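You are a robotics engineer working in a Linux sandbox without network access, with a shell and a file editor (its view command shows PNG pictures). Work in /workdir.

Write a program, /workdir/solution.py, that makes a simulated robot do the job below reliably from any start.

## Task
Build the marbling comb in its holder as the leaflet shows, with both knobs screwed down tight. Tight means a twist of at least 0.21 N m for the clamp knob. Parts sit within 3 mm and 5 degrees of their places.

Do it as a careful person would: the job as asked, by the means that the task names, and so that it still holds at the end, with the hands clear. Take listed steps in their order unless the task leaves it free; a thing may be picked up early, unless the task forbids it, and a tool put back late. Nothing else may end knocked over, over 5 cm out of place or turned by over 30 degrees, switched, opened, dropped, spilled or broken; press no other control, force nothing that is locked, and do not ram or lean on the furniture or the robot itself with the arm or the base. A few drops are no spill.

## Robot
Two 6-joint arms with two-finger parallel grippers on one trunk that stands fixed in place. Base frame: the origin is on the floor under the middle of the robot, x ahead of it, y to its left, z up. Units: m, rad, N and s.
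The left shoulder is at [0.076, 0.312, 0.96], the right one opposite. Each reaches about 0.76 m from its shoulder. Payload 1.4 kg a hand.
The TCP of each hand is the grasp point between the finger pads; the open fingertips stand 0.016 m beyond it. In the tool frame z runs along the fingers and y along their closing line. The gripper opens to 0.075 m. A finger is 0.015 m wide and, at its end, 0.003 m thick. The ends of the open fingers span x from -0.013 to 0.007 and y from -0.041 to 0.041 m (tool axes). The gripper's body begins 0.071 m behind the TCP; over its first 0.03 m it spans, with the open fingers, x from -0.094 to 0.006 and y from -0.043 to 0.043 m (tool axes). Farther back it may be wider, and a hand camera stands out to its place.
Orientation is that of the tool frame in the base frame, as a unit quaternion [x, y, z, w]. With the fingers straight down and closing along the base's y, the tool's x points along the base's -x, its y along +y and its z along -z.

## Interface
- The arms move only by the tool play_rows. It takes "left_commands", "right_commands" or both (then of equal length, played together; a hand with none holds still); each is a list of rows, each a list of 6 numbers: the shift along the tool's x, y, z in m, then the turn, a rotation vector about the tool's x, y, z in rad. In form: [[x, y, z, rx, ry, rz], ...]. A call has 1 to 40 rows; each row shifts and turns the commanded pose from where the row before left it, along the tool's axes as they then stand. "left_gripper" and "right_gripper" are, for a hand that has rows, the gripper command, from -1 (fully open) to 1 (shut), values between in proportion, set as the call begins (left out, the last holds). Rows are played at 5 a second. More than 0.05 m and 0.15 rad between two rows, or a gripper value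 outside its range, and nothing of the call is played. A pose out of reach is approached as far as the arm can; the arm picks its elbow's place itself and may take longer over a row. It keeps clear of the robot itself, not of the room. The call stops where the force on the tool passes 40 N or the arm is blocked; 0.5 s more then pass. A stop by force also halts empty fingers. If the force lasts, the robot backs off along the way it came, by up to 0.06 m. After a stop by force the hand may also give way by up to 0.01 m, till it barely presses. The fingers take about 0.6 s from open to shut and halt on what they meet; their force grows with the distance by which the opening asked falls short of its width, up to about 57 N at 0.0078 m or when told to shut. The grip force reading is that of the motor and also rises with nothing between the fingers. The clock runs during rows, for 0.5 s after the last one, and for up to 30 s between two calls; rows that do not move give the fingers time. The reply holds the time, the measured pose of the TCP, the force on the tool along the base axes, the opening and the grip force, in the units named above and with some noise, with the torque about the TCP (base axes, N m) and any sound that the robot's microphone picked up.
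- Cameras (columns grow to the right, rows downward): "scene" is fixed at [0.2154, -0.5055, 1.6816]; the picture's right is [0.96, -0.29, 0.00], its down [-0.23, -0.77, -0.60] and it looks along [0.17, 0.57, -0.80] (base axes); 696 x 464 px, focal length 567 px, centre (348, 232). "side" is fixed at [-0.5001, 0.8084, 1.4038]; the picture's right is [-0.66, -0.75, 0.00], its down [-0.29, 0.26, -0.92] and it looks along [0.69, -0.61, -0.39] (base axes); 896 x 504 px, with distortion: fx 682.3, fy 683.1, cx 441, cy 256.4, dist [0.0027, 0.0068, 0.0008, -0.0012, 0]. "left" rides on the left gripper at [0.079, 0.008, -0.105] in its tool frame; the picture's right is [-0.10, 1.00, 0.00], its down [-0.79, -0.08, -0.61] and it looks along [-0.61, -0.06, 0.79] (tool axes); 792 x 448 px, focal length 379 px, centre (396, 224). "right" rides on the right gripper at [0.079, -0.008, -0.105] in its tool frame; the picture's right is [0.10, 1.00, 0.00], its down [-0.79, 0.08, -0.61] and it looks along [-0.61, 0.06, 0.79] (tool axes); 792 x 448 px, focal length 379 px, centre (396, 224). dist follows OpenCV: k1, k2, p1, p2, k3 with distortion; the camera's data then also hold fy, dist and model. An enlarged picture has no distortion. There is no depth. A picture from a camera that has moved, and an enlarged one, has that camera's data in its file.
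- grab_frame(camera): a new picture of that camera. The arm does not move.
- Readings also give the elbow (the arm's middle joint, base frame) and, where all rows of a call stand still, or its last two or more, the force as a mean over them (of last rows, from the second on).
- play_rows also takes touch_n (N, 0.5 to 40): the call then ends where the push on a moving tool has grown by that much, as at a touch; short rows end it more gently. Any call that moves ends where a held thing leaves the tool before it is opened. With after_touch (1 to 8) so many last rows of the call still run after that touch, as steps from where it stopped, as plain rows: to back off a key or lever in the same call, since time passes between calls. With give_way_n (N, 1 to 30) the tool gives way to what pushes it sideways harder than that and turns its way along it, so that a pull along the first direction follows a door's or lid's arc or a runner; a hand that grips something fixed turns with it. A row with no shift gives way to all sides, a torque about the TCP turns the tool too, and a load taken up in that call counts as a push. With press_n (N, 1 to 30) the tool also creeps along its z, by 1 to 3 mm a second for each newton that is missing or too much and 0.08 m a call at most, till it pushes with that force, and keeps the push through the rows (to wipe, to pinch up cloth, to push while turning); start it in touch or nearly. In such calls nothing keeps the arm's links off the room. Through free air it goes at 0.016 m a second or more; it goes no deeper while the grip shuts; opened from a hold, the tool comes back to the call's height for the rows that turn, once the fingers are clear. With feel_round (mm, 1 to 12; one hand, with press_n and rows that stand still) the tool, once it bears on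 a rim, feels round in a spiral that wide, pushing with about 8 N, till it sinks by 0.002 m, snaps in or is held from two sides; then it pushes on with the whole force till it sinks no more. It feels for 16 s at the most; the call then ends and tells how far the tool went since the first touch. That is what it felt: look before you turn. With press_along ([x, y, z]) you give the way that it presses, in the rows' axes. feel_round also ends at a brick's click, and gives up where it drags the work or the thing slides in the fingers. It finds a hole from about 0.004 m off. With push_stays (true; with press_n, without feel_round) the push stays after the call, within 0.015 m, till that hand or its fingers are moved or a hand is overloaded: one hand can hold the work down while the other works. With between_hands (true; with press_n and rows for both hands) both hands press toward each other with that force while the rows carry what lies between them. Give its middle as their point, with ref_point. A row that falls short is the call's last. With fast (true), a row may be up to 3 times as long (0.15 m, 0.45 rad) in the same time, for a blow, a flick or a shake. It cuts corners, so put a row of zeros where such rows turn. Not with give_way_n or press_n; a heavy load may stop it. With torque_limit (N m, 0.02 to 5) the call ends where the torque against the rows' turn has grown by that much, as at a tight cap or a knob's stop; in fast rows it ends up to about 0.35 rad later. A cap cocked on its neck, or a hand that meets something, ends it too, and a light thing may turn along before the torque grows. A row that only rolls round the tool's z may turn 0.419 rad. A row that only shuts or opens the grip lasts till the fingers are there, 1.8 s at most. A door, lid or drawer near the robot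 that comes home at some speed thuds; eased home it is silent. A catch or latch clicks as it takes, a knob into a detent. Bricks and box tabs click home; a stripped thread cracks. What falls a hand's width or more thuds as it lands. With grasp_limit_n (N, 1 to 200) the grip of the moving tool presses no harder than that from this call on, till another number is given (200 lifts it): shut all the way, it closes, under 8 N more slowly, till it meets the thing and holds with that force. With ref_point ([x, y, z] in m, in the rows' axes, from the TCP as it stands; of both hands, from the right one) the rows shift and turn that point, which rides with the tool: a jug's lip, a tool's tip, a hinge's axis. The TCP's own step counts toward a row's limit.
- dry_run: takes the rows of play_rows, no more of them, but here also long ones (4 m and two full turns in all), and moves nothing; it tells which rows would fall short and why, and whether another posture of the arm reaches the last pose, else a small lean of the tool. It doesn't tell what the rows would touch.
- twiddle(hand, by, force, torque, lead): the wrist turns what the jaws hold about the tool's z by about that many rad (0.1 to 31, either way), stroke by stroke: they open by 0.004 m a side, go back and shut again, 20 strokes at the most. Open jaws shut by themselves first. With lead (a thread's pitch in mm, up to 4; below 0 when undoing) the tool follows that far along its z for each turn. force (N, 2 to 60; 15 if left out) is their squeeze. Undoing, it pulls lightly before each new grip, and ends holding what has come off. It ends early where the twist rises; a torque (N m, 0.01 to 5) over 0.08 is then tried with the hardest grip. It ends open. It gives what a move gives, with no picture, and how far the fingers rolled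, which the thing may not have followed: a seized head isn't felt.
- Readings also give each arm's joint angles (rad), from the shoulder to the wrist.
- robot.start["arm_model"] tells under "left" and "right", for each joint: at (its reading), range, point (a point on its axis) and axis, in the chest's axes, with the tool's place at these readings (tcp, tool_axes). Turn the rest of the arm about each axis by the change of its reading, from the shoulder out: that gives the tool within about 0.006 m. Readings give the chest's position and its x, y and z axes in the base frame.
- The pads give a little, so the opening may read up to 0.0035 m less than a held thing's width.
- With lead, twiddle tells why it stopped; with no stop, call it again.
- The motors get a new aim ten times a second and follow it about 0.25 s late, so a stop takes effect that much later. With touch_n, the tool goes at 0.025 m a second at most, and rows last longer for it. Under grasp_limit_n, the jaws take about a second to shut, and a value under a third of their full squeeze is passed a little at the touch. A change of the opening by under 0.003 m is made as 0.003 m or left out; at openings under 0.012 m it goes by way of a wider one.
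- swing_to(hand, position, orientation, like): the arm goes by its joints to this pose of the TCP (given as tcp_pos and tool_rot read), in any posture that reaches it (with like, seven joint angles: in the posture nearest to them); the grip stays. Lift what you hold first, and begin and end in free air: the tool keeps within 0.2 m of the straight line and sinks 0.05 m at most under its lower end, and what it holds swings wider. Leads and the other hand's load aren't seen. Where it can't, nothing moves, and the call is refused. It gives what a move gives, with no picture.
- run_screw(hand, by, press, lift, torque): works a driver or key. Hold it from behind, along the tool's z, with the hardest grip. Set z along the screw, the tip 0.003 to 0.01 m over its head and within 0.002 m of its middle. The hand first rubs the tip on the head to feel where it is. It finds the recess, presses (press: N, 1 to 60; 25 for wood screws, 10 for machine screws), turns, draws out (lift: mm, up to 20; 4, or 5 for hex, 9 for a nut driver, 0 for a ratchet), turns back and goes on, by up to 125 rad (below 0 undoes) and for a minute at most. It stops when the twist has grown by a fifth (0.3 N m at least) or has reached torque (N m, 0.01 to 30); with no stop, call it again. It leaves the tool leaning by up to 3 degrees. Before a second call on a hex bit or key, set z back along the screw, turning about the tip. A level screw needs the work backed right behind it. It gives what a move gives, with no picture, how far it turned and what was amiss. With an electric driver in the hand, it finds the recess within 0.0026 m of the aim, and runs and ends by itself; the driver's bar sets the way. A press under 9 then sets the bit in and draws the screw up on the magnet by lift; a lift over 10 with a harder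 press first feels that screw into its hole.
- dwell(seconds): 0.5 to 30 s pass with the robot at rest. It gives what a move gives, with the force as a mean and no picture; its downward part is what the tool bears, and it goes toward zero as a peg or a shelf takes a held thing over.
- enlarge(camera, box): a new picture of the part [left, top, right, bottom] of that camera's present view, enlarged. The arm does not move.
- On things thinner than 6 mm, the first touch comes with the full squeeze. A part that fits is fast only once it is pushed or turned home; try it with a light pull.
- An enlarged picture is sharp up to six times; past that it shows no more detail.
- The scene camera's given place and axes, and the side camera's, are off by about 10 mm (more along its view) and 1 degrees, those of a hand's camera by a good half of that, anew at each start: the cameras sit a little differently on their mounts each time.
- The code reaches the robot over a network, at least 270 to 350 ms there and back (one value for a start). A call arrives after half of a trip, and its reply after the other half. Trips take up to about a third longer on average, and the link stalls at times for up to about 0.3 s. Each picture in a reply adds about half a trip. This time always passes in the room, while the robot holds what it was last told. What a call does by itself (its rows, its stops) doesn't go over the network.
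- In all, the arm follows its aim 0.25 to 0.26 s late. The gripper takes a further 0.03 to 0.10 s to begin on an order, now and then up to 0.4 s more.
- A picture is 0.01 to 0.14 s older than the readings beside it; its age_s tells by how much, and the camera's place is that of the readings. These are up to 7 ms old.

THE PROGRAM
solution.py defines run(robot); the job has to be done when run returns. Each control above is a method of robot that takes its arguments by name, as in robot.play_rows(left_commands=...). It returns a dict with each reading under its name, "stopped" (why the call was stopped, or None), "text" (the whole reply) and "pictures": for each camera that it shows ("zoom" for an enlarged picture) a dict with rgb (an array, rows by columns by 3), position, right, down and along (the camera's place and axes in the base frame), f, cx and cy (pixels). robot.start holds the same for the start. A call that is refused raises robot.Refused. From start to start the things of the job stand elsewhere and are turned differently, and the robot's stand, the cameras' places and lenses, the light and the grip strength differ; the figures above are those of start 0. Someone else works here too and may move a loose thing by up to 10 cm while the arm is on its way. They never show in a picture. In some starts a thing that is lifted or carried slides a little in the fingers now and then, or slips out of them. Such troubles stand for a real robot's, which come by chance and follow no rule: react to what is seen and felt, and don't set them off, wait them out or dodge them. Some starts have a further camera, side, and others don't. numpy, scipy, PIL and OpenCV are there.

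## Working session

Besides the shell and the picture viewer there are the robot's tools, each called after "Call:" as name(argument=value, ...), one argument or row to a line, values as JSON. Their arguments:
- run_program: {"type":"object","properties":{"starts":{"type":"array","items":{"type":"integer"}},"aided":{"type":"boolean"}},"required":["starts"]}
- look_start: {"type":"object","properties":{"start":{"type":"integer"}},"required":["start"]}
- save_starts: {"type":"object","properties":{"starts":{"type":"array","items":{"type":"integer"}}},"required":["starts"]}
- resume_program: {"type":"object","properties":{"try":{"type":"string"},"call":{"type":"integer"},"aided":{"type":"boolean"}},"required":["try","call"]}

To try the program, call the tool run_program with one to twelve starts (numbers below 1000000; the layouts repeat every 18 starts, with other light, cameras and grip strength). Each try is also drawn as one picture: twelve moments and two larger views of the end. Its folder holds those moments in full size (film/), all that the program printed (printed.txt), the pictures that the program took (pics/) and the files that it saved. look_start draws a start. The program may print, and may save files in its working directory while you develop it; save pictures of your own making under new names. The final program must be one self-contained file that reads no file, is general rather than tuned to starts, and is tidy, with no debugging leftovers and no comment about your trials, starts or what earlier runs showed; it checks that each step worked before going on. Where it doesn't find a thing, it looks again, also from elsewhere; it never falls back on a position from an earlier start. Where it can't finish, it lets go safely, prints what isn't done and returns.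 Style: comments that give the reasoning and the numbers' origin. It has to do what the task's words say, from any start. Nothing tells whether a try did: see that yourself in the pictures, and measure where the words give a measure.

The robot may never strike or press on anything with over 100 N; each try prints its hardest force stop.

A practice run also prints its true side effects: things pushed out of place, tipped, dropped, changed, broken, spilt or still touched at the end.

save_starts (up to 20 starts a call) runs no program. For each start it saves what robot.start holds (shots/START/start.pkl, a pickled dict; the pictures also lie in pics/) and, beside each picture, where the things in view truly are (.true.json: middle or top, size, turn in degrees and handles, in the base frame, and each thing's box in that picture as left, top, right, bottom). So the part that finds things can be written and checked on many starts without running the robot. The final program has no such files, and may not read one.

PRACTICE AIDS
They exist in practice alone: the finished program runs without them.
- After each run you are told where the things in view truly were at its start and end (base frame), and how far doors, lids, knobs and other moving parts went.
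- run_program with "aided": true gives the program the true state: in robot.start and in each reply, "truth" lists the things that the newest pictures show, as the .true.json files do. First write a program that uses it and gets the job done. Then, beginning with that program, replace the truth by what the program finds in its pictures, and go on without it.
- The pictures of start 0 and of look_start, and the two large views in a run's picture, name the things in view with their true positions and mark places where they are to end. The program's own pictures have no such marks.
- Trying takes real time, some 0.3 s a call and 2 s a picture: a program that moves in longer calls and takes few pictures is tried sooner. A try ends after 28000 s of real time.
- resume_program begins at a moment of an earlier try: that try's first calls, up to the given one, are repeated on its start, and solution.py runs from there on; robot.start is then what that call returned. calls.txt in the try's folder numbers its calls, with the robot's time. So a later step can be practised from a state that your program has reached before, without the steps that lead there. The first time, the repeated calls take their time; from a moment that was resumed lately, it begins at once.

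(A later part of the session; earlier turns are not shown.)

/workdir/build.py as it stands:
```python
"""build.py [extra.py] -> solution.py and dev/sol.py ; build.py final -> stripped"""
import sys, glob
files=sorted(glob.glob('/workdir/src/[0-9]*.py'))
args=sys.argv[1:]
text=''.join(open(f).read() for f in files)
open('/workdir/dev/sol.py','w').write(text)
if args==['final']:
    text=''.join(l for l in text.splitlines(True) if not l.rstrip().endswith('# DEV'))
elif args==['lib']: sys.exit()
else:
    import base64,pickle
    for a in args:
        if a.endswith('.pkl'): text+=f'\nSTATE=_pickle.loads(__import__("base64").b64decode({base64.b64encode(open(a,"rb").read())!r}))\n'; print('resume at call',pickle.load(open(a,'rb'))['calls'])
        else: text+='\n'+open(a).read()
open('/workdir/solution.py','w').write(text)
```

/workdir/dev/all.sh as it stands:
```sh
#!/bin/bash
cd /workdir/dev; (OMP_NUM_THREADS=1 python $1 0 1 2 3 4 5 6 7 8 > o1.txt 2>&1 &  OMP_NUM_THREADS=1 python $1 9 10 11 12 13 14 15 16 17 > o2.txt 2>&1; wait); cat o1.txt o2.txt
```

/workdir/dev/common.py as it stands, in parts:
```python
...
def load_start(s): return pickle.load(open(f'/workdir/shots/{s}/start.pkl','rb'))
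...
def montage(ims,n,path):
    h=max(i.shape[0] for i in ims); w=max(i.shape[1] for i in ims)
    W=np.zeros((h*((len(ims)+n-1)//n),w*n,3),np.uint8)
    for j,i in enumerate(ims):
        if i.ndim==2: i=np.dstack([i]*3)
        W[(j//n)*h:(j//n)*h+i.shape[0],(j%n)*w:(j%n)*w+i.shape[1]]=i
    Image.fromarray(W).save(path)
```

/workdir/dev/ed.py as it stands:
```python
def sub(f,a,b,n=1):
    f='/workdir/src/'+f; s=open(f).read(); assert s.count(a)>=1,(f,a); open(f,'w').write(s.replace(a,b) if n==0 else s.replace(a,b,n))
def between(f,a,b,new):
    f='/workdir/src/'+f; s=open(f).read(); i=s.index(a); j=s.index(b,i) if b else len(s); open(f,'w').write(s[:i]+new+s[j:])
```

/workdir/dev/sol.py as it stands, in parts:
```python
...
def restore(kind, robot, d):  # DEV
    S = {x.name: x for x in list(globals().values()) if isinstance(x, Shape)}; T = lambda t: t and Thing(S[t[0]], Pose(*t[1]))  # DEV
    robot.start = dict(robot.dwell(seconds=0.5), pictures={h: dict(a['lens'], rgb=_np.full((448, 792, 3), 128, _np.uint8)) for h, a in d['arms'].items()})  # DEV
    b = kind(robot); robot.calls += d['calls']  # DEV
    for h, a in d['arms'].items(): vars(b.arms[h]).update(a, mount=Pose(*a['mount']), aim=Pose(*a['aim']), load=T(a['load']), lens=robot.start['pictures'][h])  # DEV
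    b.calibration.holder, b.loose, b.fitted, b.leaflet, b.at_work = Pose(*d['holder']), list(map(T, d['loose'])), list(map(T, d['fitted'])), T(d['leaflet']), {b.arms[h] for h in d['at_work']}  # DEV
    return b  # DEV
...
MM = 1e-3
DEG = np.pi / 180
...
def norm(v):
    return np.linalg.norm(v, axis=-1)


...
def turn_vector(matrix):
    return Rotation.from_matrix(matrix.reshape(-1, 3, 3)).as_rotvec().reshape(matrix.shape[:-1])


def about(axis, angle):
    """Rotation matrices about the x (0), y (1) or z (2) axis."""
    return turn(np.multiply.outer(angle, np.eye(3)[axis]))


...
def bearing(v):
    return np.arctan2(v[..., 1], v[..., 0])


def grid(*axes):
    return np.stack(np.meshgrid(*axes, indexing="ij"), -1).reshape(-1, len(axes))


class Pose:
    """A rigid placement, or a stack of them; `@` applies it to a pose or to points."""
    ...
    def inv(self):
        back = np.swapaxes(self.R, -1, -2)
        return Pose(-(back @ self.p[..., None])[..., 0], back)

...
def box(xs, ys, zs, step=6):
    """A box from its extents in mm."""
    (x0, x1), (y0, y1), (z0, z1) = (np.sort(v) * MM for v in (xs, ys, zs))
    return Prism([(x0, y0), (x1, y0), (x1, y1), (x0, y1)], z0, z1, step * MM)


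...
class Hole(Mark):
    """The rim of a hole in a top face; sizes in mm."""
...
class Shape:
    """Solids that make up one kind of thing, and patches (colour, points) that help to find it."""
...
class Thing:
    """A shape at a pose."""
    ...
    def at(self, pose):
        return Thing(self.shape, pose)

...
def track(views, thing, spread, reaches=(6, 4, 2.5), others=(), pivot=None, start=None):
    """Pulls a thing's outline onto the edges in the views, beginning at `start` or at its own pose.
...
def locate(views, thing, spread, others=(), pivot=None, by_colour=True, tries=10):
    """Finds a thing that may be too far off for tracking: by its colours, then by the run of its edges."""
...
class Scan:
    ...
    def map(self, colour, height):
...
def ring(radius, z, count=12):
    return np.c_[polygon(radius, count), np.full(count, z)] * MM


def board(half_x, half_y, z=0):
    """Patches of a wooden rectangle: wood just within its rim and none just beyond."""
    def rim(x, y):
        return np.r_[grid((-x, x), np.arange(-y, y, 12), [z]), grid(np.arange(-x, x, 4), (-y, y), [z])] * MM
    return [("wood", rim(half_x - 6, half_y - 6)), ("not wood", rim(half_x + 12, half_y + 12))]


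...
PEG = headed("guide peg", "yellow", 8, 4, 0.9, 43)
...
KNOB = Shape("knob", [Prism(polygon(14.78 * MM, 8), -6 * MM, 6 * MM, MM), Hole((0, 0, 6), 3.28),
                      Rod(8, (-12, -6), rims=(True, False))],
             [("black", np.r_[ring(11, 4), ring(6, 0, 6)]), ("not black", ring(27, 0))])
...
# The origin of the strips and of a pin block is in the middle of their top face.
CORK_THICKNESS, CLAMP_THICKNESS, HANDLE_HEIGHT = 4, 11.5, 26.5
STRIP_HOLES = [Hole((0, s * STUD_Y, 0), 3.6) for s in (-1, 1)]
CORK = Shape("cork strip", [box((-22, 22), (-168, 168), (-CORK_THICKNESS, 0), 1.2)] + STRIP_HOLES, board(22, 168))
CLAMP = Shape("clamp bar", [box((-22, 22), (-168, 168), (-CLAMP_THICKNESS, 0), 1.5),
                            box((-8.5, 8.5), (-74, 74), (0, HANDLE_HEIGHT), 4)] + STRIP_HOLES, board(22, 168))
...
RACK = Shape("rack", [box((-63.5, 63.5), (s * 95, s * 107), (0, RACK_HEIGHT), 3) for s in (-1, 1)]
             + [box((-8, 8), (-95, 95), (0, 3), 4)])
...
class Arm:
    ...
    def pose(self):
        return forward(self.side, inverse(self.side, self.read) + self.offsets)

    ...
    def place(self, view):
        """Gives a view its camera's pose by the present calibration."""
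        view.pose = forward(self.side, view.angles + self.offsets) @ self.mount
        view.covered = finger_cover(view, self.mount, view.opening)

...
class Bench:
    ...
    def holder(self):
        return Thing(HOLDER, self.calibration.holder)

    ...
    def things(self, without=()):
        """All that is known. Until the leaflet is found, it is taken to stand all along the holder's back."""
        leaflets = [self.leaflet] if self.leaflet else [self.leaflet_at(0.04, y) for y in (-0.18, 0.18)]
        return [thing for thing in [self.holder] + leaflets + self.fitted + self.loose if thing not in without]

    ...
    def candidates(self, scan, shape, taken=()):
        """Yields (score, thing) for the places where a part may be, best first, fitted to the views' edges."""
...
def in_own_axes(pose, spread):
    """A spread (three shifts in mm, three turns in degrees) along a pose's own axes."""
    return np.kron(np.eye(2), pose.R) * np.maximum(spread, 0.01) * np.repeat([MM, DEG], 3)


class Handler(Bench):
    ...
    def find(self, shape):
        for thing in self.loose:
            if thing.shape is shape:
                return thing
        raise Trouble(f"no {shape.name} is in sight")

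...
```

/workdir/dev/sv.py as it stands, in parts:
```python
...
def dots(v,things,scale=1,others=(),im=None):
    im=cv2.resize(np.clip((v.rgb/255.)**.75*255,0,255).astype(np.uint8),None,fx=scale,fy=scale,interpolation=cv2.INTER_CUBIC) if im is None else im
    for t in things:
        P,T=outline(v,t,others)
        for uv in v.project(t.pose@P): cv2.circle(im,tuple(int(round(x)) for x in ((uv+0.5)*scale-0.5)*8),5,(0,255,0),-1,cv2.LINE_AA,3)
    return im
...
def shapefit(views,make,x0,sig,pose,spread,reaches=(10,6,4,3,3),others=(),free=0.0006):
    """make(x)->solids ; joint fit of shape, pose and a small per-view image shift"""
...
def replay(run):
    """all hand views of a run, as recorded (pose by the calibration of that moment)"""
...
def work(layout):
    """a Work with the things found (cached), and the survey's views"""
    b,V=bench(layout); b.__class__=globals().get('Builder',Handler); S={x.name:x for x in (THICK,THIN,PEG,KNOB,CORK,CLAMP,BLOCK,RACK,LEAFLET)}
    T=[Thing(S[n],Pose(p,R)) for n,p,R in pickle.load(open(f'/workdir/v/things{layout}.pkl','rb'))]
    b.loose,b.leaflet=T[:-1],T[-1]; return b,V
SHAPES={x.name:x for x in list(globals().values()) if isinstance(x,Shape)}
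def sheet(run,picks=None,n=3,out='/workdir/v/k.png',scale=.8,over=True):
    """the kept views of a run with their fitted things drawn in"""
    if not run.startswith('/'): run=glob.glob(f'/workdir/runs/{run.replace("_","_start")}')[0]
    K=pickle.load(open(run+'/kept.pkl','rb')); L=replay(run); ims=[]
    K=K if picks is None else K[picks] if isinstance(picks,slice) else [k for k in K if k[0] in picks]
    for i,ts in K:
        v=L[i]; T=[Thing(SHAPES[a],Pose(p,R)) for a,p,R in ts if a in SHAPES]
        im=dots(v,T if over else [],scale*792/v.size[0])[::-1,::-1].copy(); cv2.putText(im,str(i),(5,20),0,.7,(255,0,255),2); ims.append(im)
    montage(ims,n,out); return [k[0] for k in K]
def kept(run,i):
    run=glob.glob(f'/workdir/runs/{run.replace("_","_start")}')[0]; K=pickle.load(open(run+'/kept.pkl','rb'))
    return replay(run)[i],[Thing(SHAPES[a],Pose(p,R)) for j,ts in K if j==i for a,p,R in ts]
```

View /workdir/v/a.png

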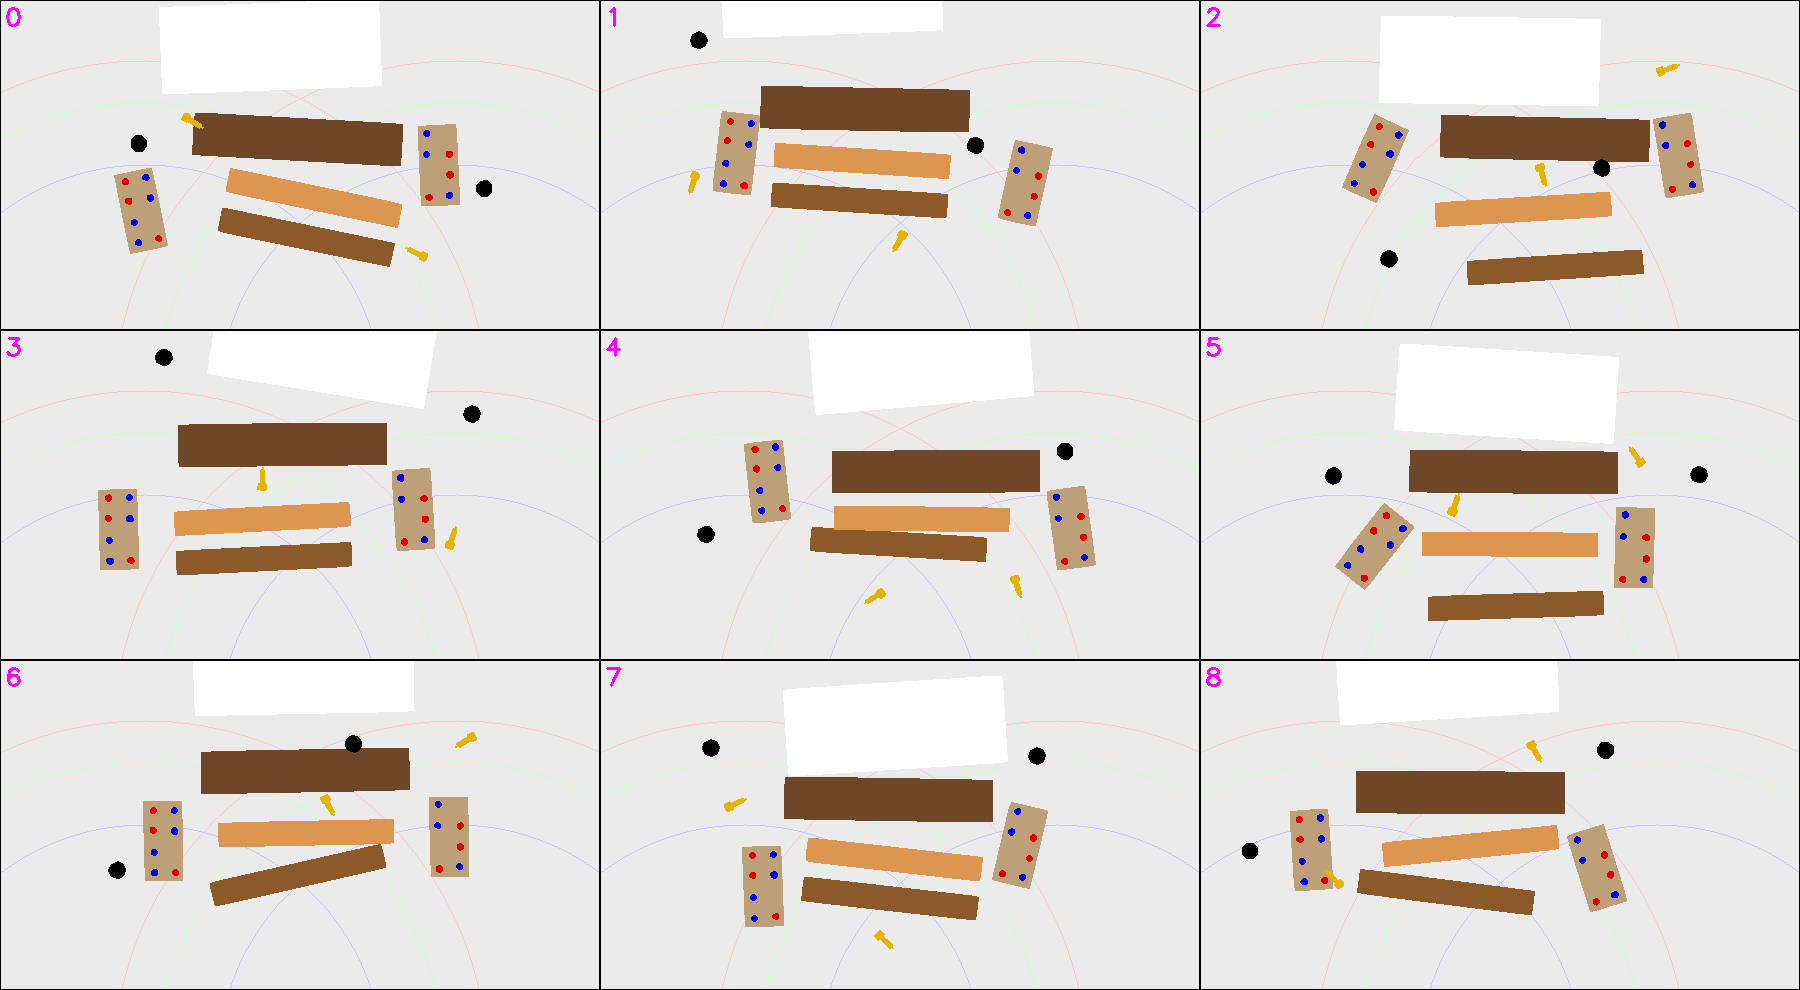

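View /workdir/v/b.png

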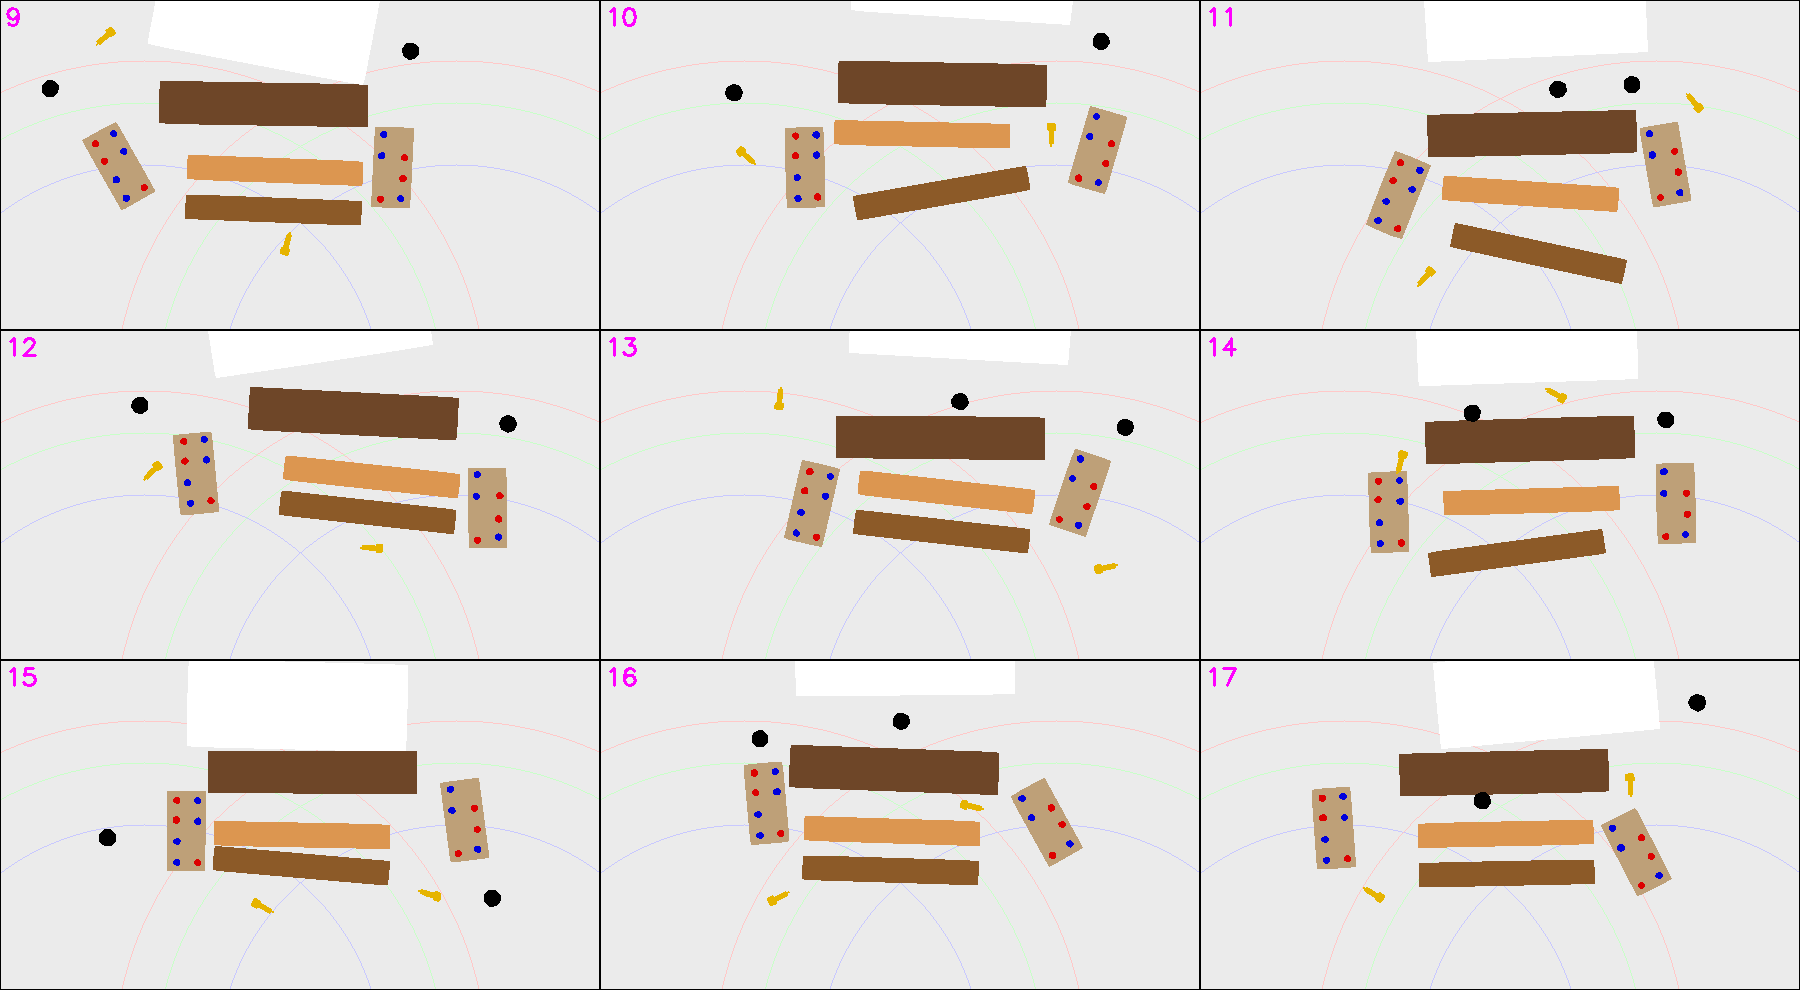

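View /workdir/start0/pics/000_scene.png

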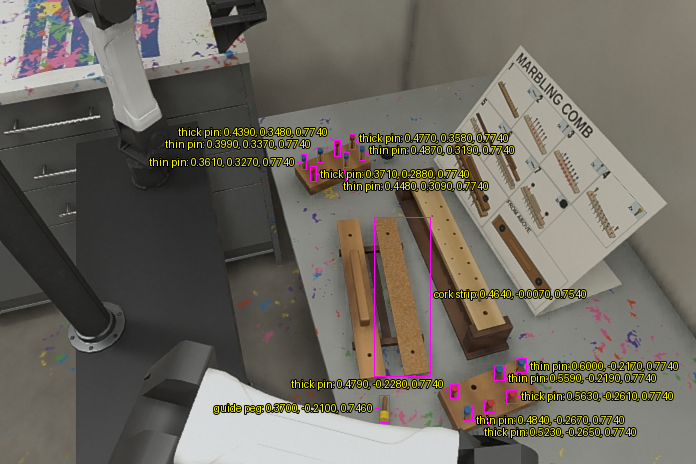

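```bash
cd /workdir && for r in 011 012 014 015 017 018 019; do for d in runs/${r}_*; do echo "$d $(stat -c %y $d/calls.txt | cut -c12-19) $(tail -1 $d/calls.txt | cut -c1-60) pics=$(ls $d/pics | grep -c png)"; done; done; ls -la --time-style=full-iso dev/e*.py | cut -c30-; ls runs/019_start15
```

```text
runs/011_start18 00:00:00 42 74.6 s grab_frame pics=24
runs/011_start19 00:00:00 41 76.2 s grab_frame pics=24
runs/011_start20 00:00:00 42 75.0 s grab_frame pics=24
runs/011_start21   pics=4
runs/011_start22 00:00:00 42 73.9 s grab_frame pics=24
runs/011_start23 00:00:00 41 71.8 s grab_frame pics=24
runs/011_start24 00:00:00 41 71.5 s grab_frame pics=24
runs/011_start25 00:00:00 41 75.8 s grab_frame pics=24
runs/011_start26 00:00:00 42 73.7 s grab_frame pics=24
runs/012_start21 00:00:00 41 73.8 s grab_frame pics=24
runs/012_start27 00:00:00 41 78.9 s grab_frame pics=24
runs/012_start28 00:00:00 41 72.9 s grab_frame pics=24
runs/012_start29 00:00:00 41 73.5 s grab_frame pics=24
runs/012_start30 00:00:00 22 38.5 s grab_frame pics=15
runs/012_start31 00:00:00 41 78.9 s grab_frame pics=24
runs/012_start32 00:00:00 41 71.6 s grab_frame pics=24
runs/012_start33 00:00:00 41 80.3 s grab_frame pics=24
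runs/012_start34 00:00:00 41 72.0 s grab_frame pics=24
runs/012_start35 00:00:00 41 71.7 s grab_frame pics=24
runs/014_start0 00:00:00 53 125.0 s enlarge pics=27
runs/014_start12 00:00:00 84 176.3 s enlarge pics=35
runs/014_start9 00:00:00 63 136.1 s enlarge pics=30
runs/015_start0 00:00:00 245 457.4 s enlarge pics=71
runs/015_start10 00:00:00 236 445.7 s play_rows pics=65
runs/015_start15 00:00:00 334 590.2 s enlarge pics=84
runs/017_start15 00:00:00 70 152.5 s enlarge pics=36
runs/017_start3 00:00:00 136 292.5 s play_rows pics=38
runs/017_start4 00:00:00 104 225.3 s play_rows pics=36
runs/017_start7 00:00:00 115 245.3 s play_rows pics=37
runs/018_start12 00:00:00 62 146.0 s enlarge pics=29
runs/018_start15 00:00:00 153 315.7 s play_rows pics=48
runs/018_start5 00:00:00 130 279.0 s play_rows pics=37
runs/018_start7 00:00:00 101 215.5 s play_rows pics=35
runs/019_start12 00:00:00 114 246.2 s play_rows pics=37
runs/019_start15 00:00:00 242 574.8 s enlarge pics=67
runs/019_start5 00:00:00 152 332.9 s play_rows pics=45
runs/019_start7 00:00:00 148 328.2 s play_rows pics=47
 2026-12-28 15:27:54.101678585 +0000 dev/e1.py
 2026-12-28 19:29:07.074987679 +0000 dev/e10.py
 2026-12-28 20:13:00.015166995 +0000 dev/e11.py
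 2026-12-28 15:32:07.302551042 +0000 dev/e2.py
 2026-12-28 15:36:23.217636010 +0000 dev/e3.py
 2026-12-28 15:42:40.350574180 +0000 dev/e4.py
 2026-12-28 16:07:53.002332950 +0000 dev/e5.py
 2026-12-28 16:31:04.274763394 +0000 dev/e6.py
 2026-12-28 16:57:43.946738783 +0000 dev/e7.py
 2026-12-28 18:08:07.111301905 +0000 dev/e8.py
 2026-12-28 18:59:51.663314480 +0000 dev/e9.py
 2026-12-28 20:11:16.202225941 +0000 dev/ed.py
calls.txt
film
film.png
kept.pkl
log.txt
pics
printed.txt
solution.py
state_clamp.pkl
state_cork.pkl
state_onknob0.pkl
state_overclam.pkl
state_overcork.pkl
state_overknob0.pkl
state_pegs.pkl
state_stroke0.pkl
state_survey.pkl
views.pklstat: cannot statx 'runs/011_start21/calls.txt': No such file or directory
tail: cannot open 'runs/011_start21/calls.txt' for reading: No such file or directory
```

```bash
cd /workdir && python build.py lib && cat > dev/t42.py <<'E'
from sv import *
for L in map(int,sys.argv[1:]):
    b,V=work(L); H=b.holder.pose
    T=[Thing(t.shape,t.pose) for t in b.loose if t.shape not in (PEG,)]
    scan=b.scan(V); pegs=[t for _,t in itertools.islice(b.candidates(scan,PEG),2)]
    b.loose=T+pegs
    pickle.dump([(t.shape.name,np.array(t.pose.p),np.array(t.pose.R)) for t in b.loose+[b.leaflet]],open(f'/workdir/v/things{L}.pkl','wb'))
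    f=lambda t:'(%d,%d,%d)'%tuple(H.inv@t.pose.p/MM+[0,0,71])+'r%.2f'%min(norm((t.pose.p-a.base)[:2]) for a in b.arms.values())
    print(L,'H(%.2f,%.2f)'%tuple(H.p[:2]),'leaf',f(b.leaflet)[:-5],'pegs',*[f(t)+'a%d'%(bearing(-t.pose.R[:,2])/DEG) for t in pegs],'knobs',*[f(t) for t in b.loose if t.shape is KNOB],'clamp(%.2f,%.2f,%d)'%(*b.find(CLAMP).pose.p[:2],b.find(CLAMP).pose.yaw/DEG))
E
dev/all.sh t42.py
```

```text
0 H(0.57,0.01) leaf (93,54,3) pegs (-211,-254,7)r0.29a64 (30,215,8)r0.56a-125 knobs (-74,-363,9)r0.42 (-24,304,10)r0.50 clamp(0.38,-0.01,-11)
1 H(0.63,0.07) leaf (144,64,1) pegs (-134,324,7)r0.45a165 (-239,-77,6)r0.44a149 knobs (126,322,10)r0.70 (-65,-213,10)r0.52 clamp(0.45,0.08,-3)
2 H(0.57,-0.09) leaf (64,109,2) pegs (-55,8,6)r0.51a-162 (134,-219,6)r0.64a-71 knobs (-237,295,11)r0.29 (-54,-110,10)r0.46 clamp(0.32,-0.11,3)
3 H(0.61,0.03) leaf (103,-64,4) pegs (-192,-319,6)r0.37a-15 (-80,40,6)r0.52a-3 knobs (169,226,10)r0.72 (55,-364,10)r0.61 clamp(0.40,0.07,2)
4 H(0.56,-0.07) leaf (128,20,4) pegs (-207,-150,8)r0.31a-163 (-233,107,6)r0.38a121 knobs (37,-248,10)r0.54 (-118,442,9)r0.39 clamp(0.42,0.00,-3)
5 H(0.56,-0.03) leaf (68,19,0) pegs (-77,117,6)r0.47a-18 (20,-243,6)r0.52a35 knobs (-9,346,10)r0.50 (-2,-356,10)r0.50 clamp(0.30,-0.03,1)
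6 H(0.62,-0.01) leaf (111,0,2) pegs (-53,-37,5)r0.57a-151 (59,-322,6)r0.63a121 knobs (-184,364,11)r0.38 (49,-93,12)r0.65 clamp(0.42,0.00,12)
7 H(0.57,0.02) leaf (59,-17,3) pegs (-260,13,6)r0.36a-134 (-19,307,7)r0.49a-65 knobs (88,-283,9)r0.59 (93,343,11)r0.61 clamp(0.38,0.02,-6)
8 H(0.58,0.08) leaf (143,21,4) pegs (92,-135,6)r0.66a-150 (-14,378,6)r0.53a-2 knobs (-114,403,13)r0.45 (83,-278,11)r0.61 clamp(0.39,0.10,-7)
9 H(0.64,0.07) leaf (76,16,3) pegs (-282,-45,8)r0.40a-15 (134,296,6)r0.72a133 knobs (106,-281,10)r0.68 (22,410,10)r0.63 clamp(0.43,0.05,-2)
10 H(0.67,-0.08) leaf (129,-32,4) pegs (-78,-211,7)r0.53a178 (-136,385,6)r0.48a-131 knobs (-23,400,10)r0.60 (87,-303,11)r0.70 clamp(0.46,-0.08,9)
11 H(0.58,-0.06) leaf (148,-14,3) pegs (-260,201,7)r0.30a136 (41,-321,6)r0.57a38 knobs (89,-194,11)r0.61 (84,-51,13)r0.63 clamp(0.35,-0.07,-12)
12 H(0.67,-0.10) leaf (98,61,3) pegs (-255,-63,6)r0.39a86 (-119,370,7)r0.52a137 knobs (-4,-298,11)r0.60 (-4,410,10)r0.63 clamp(0.48,-0.13,-6)
13 H(0.63,-0.08) leaf (153,-33,4) pegs (-249,-305,7)r0.33a-78 (57,311,6)r0.63a-5 knobs (22,-355,11)r0.60 (69,-36,10)r0.66 clamp(0.45,-0.08,-6)
14 H(0.62,-0.06) leaf (112,0,4) pegs (-19,246,5)r0.55a-57 (78,-64,7)r0.67a59 knobs (30,-262,11)r0.60 (54,109,10)r0.66 clamp(0.41,-0.03,7)
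15 H(0.62,-0.02) leaf (45,30,3) pegs (-252,108,7)r0.37a-118 (-238,-240,7)r0.32a74 knobs (-241,-346,12)r0.32 (-126,393,10)r0.44 clamp(0.44,-0.00,-4)
16 H(0.62,0.01) leaf (145,-16,3) pegs (-260,226,7)r0.32a-63 (-61,-136,6)r0.53a-103 knobs (94,-10,10)r0.72 (50,260,10)r0.62 clamp(0.43,0.02,-1)
17 H(0.62,-0.01) leaf (64,-90,2) pegs (-235,244,6)r0.33a58 (-14,-241,6)r0.55a-177 knobs (125,-374,10)r0.70 (-52,43,10)r0.57 clamp(0.43,-0.01,1)
```

```bash
cd /workdir
cat > dev/x.py <<'E'
from ed import *
sub('25_parts.py','CORK_THICKNESS, CLAMP_THICKNESS, HANDLE_HEIGHT = 4, 11.5, 26.5','CORK_THICKNESS, CLAMP_THICKNESS, HANDLE_HEIGHT = 4, 12, 28')
E
cd dev && python x.py && cd .. && python build.py lib && cat > dev/t43.py <<'E'
from sv import *
import sol
for run in ('019_5','019_7','019_15'):
    r=glob.glob(f'/workdir/runs/{run.replace("_","_start")}')[0]; K=pickle.load(open(r+'/kept.pkl','rb'))
    print(run,[(i,[t[0] for t in ts]) for i,ts in K if any(t[0]=='clamp bar' for t in ts)])
E
cd dev && python t43.py; grep -n -A12 "inspect clamp" ../runs/019_start5/log.txt | cut -c1-200 | head -30;  grep -E "^play" ../runs/019_start12/log.txt | tail -3 | cut -c1-220
```

```text
019_5 [(40, ['clamp bar'])]
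019_7 [(42, ['clamp bar'])]
019_15 [(41, ['clamp bar']), (42, ['clamp bar', 'hand', 'pin bar']), (43, ['clamp bar', 'hand', 'pin bar']), (44, ['clamp bar', 'hand', 'pin bar']), (45, ['clamp bar', 'hand', 'pin bar']), (46, ['clamp bar', 'hand', 'pin bar']), (47, ['clamp bar', 'hand', 'pin bar']), (48, ['clamp bar']), (49, ['clamp bar'])]
318:inspect clamp bar 0.62 197 0.68 [-3.1 -2.4 -0.8  0.5 -8.  -0.2] z 22.1
319-PLAN clamp bar right 0.62 [ -0.  -40.   19.3] [ 127. -127.   -0.] None
320-play right 330.2 11 [ 0.3029 -0.0713  0.8069] [-2.1 -0.6 -1.8] [0.1 0.1 0.3] [-0.4 -1.7 -0.2] [0.03 0.01 0.01] 0.027 0.1 
321-play right 331.8 4 [ 0.3004 -0.0772  0.7942] [ -1.6   4.6 -13.4] [1.5 0.7 0.2] [-4.88  3.3  35.07] [-0.02  0.52 -0.03] 0.027 0.1 
322-settle [-0.3 -5.4 14.2] [-1.4 -0.6  0.2]
323-play right 332.9 3 [ 0.3015 -0.0767  0.7958] [ -2.4   9.2 -28.6] [3.1 1.1 0.4] [-0.2  3.1  8.5] [ 0.04  0.16 -0.03] 0.027 0.0 stopped in row 2 (right hand): the force on the tool passed its limit 
324-TROUBLE something is in the way of the right hand
play right 239.5 3 [ 0.5526 -0.2189  0.8012] [-1.4 -5.9  3. ] [ 0.4 -0.8 -1.5] [ 0.2  0.  -2.6] [-0.02  0.    0.01] 0.0433 22.1 
play right 242.2 9 [ 0.411  -0.2784  0.9128] [-3.9 -3.2 -0.1] [ 0.7 -0.9 -1.5] [1.09 0.34 0.3 ] [-0.04  0.    0.01] 0.0433 22.3 
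play left 246.2 40 [0.2924 0.2812 0.9167] [ 100.4 -253.2  -49.9] [-16.3 -20.3  21.2] [ 0.6  0.1 -1.5] [-0.01 -0.04  0.03] 0.0319 0.0 
```

```bash
cd /workdir/dev && cat >> sv.py <<'E'
class _Rob:
    Refused=RuntimeError; calls=0
    def __init__(s): s.start=load_start(0)
    def dwell(s,**k): return dict(load_start(0))
def state(run,name):
    """the Builder at a checkpoint of a run (arms read as in start 0), and all its views"""
    r=glob.glob(f'/workdir/runs/{run.replace("_","_start")}')[0]; b=restore(Builder,_Rob(),pickle.load(open(f'{r}/state_{name}.pkl','rb')))
    for a in b.arms.values(): a.read=a.aim
    return b,replay(r)
E
cat > t43.py <<'E'
from sv import *
ims=[]
for run,i in (('019_5',40),('019_7',42),('019_15',41)):
    b,L=state(run,'survey'); v=L[i]; t=b.find(CLAMP); others=b.things([t]); print(run,t.pose.p,(turn_vector(t.pose.R)/DEG).round(1))
    S=[L[k] for k in range(20)]
    for s in S: b.arms[s.side].place(s)
    best=None
    for z,roll in ((24,0),(12,0),(18,-16),(18,16)):
        g=Pose(np.r_[t.pose.p[:2],b.table+z*MM],about(2,t.pose.yaw)@about(1,roll*DEG)); t0=time.time()
        f=locate([v],t.at(g),in_own_axes(g,[3,4,.7,.4,1.5,.7]),others,tries=5)
        f2=track(S,t.at(f.pose),[MM]*3+[.3*DEG]*3,(3,2),others,f.pose.p)
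        f3=locate(S,t.at(g),in_own_axes(g,[3,4,.7,.4,1.5,.7]),others,tries=0)
        print(z,roll,round(f.share,2),round(f.score,2),((f.pose.p-[*t.pose.p[:2],b.table])/MM).round(1),(turn_vector(f.pose.R)/DEG).round(1),'| survey',round(f2.share,2),'| alone',round(f3.share,2),((f3.pose.p-[*t.pose.p[:2],b.table])/MM).round(1),(turn_vector(f3.pose.R)/DEG).round(1),round(time.time()-t0))
        best=max(best or f,f,key=lambda f:f.score)
    ims.append(dots(v,[t.at(best.pose),b.find(RACK)],1.2)[::-1,::-1].copy())
montage(ims,2,'/workdir/v/k.png')
E
python t43.py
```

```text
019_5 [ 0.305  -0.0293  0.762 ] [0.2 0.9 2.2]
24 0 0.6 0.48 [-2.5 -0.3 21. ] [ 0.2 -8.8  1.8] | survey 0.59 | alone 0.43 [ 1.1 -1.  20.7] [0.7 3.3 2.9] 14
12 0 0.47 0.37 [ 0.2  0.8 14.8] [-0.1 -3.8  1.8] | survey 0.46 | alone 0.47 [ 1.2 -6.5 11.9] [ 0.5 -3.9  2. ] 11
18 -16 0.88 0.76 [ 0.1  2.8 17.8] [  0.8 -22.7   1.9] | survey 0.79 | alone 0.81 [-1.6  0.3 17.7] [  0.5 -20.5   2.2] 12
18 16 0.28 0.23 [13.3 -2.8 15.8] [ 0.2 17.7  2.1] | survey 0.41 | alone 0.39 [ 3.5 -0.9 15.8] [ 0.  13.9  2.2] 12
019_7 [0.3762 0.0207 0.762 ] [ 0.3 -0.3 -6.3]
24 0 0.9 0.74 [ 3.3 -2.  23.3] [-0.6 -2.  -6.4] | survey 0.48 | alone 0.67 [ 0.1  0.  21.6] [ 0.4  0.7 -6.3] 13
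12 0 0.48 0.45 [ 6.  -4.8 14.1] [-0.3 -0.3 -6.3] | survey 0.32 | alone 0.45 [ 0.5 -4.2 15. ] [ 1.5 -0.3 -7.2] 13
18 -16 0.55 0.46 [ 5.3 -6.3 18.2] [ -2.  -19.1  -6.2] | survey 0.34 | alone 0.56 [ 0.4 -0.2 19.6] [ 0.5 -4.5 -6.3] 13
18 16 0.52 0.51 [ 3.4 -4.7 15.5] [ 0.8 12.4 -6.2] | survey 0.41 | alone 0.66 [-0.2  0.1 21.2] [ 0.5  1.6 -6.5] 12
019_15 [ 0.4391 -0.0051  0.7629] [ 0.1  0.1 -4.7]
24 0 0.76 0.67 [ 2.3  3.  21.4] [-0.6 -1.4 -4.9] | survey 0.49 | alone 0.57 [ 0.3  5.2 22.6] [ 0.5  0.4 -4.8] 14
12 0 0.6 0.53 [ 5.5 -3.1 13.8] [-1.1 -0.  -5.2] | survey 0.38 | alone 0.39 [ 0.9  4.4 14.2] [ 0.4 -0.3 -4.5] 12
18 -16 0.46 0.44 [ 0.3  3.9 18.5] [ -0.9 -20.1  -4.6] | survey 0.42 | alone 0.42 [-0.2  4.6 19.9] [ -0.  -12.2  -4.2] 13
18 16 0.68 0.49 [ 4.2  2.  17.4] [-1.5  3.1 -5.5] | survey 0.43 | alone 0.5 [-0.6  3.4 19.7] [ 0.3  4.8 -4.7] 12
```

View /workdir/v/k.png

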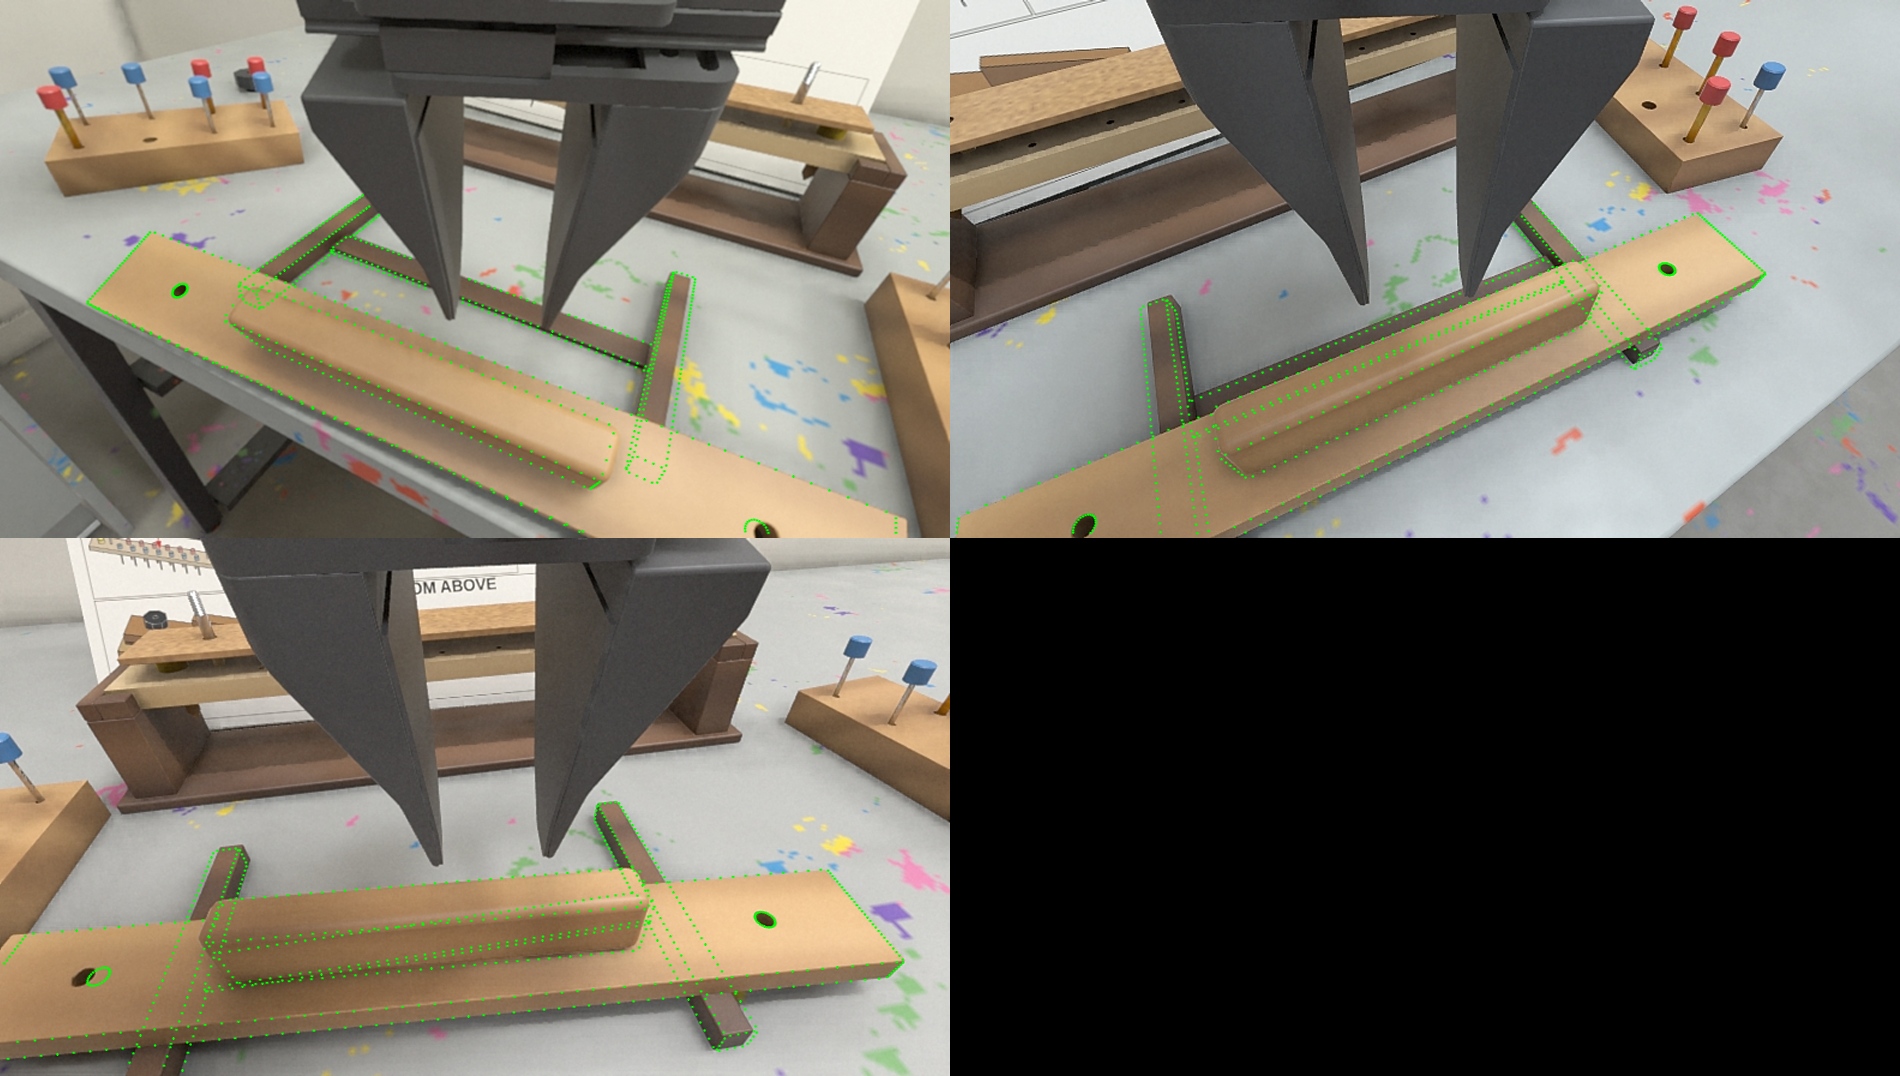

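```bash
cd /workdir/dev && cat > t43.py <<'E'
from sv import *
ims=[]
holes=("not wood",grid([0],(-128,128),[0])*MM); round_=("wood",np.r_[ring(6.5,0,6)+[0,.128,0],ring(6.5,0,6)-[0,.128,0]])
C2=Shape('c',CLAMP.solids,CLAMP.patches+[holes,round_])
for run,i,z,roll in (('019_5',40,19,-20),('019_7',42,24,0),('019_15',41,24,0)):
    b,L=state(run,'survey'); v=L[i]; t=b.find(CLAMP); others=b.things([t])
    g=Pose(np.r_[t.pose.p[:2],b.table+z*MM],about(2,t.pose.yaw)@about(1,roll*DEG)); t0=time.time()
    f=locate([v],Thing(C2,g),in_own_axes(g,[3,4,1.5,.4,1.5,.7]),others,tries=5)
    print(z,roll,round(f.share,2),round(f.score,2),((f.pose.p-[*t.pose.p[:2],b.table])/MM).round(1),(turn_vector(f.pose.R)/DEG).round(1))
    def make(x): return [box((-x[0],x[0]),(-x[1],x[1]),(-x[2],0),1.5),box((-x[3],x[3]),(-x[4],x[4]),(0,x[5]),4)]+[Hole((0,s*128,0),x[6]) for s in (-1,1)]
    th,_=shapefit([v],make,[22,168,12,8.5,74,27,3.6],[1,2,1,1,2,2,.3],f.pose,[3*MM]*3+[2*DEG]*3,others=others,free=1e-5)
    print('z',(th.pose.p[2]-b.table)/MM)
    ims.append(dots(v,[th],1.2)[::-1,::-1].copy())
montage(ims,2,'/workdir/v/k.png')
E
python t43.py
```

```text
19 -20 0.9 0.78 [ 0.   1.7 18. ] [  1.  -22.7   2. ]
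share 0.97 x [ 21.66 167.68  10.74   8.34  73.12  28.07   3.51] p [ 0.304  -0.0285  0.7586] rot [  0.7 -22.9   1.9]
z 19.55045497110208
24 0 0.85 0.75 [ 2.9 -3.  24. ] [ 0.  -2.3 -6.2]
share 0.93 x [ 21.84 167.62  11.54   8.89  73.64  25.99   3.68] p [0.3791 0.018  0.7645] rot [-0.1 -0.1 -6.3]
z 23.97685557563922
24 0 0.78 0.7 [ 0.9  4.6 24.2] [ 0.   0.4 -4.7]
share 0.9 x [ 21.89 167.64  11.4    7.15  74.01  27.67   3.63] p [0.4397 0.0001 0.7636] rot [-0.2  0.2 -4.7]
z 24.602710276543927
```

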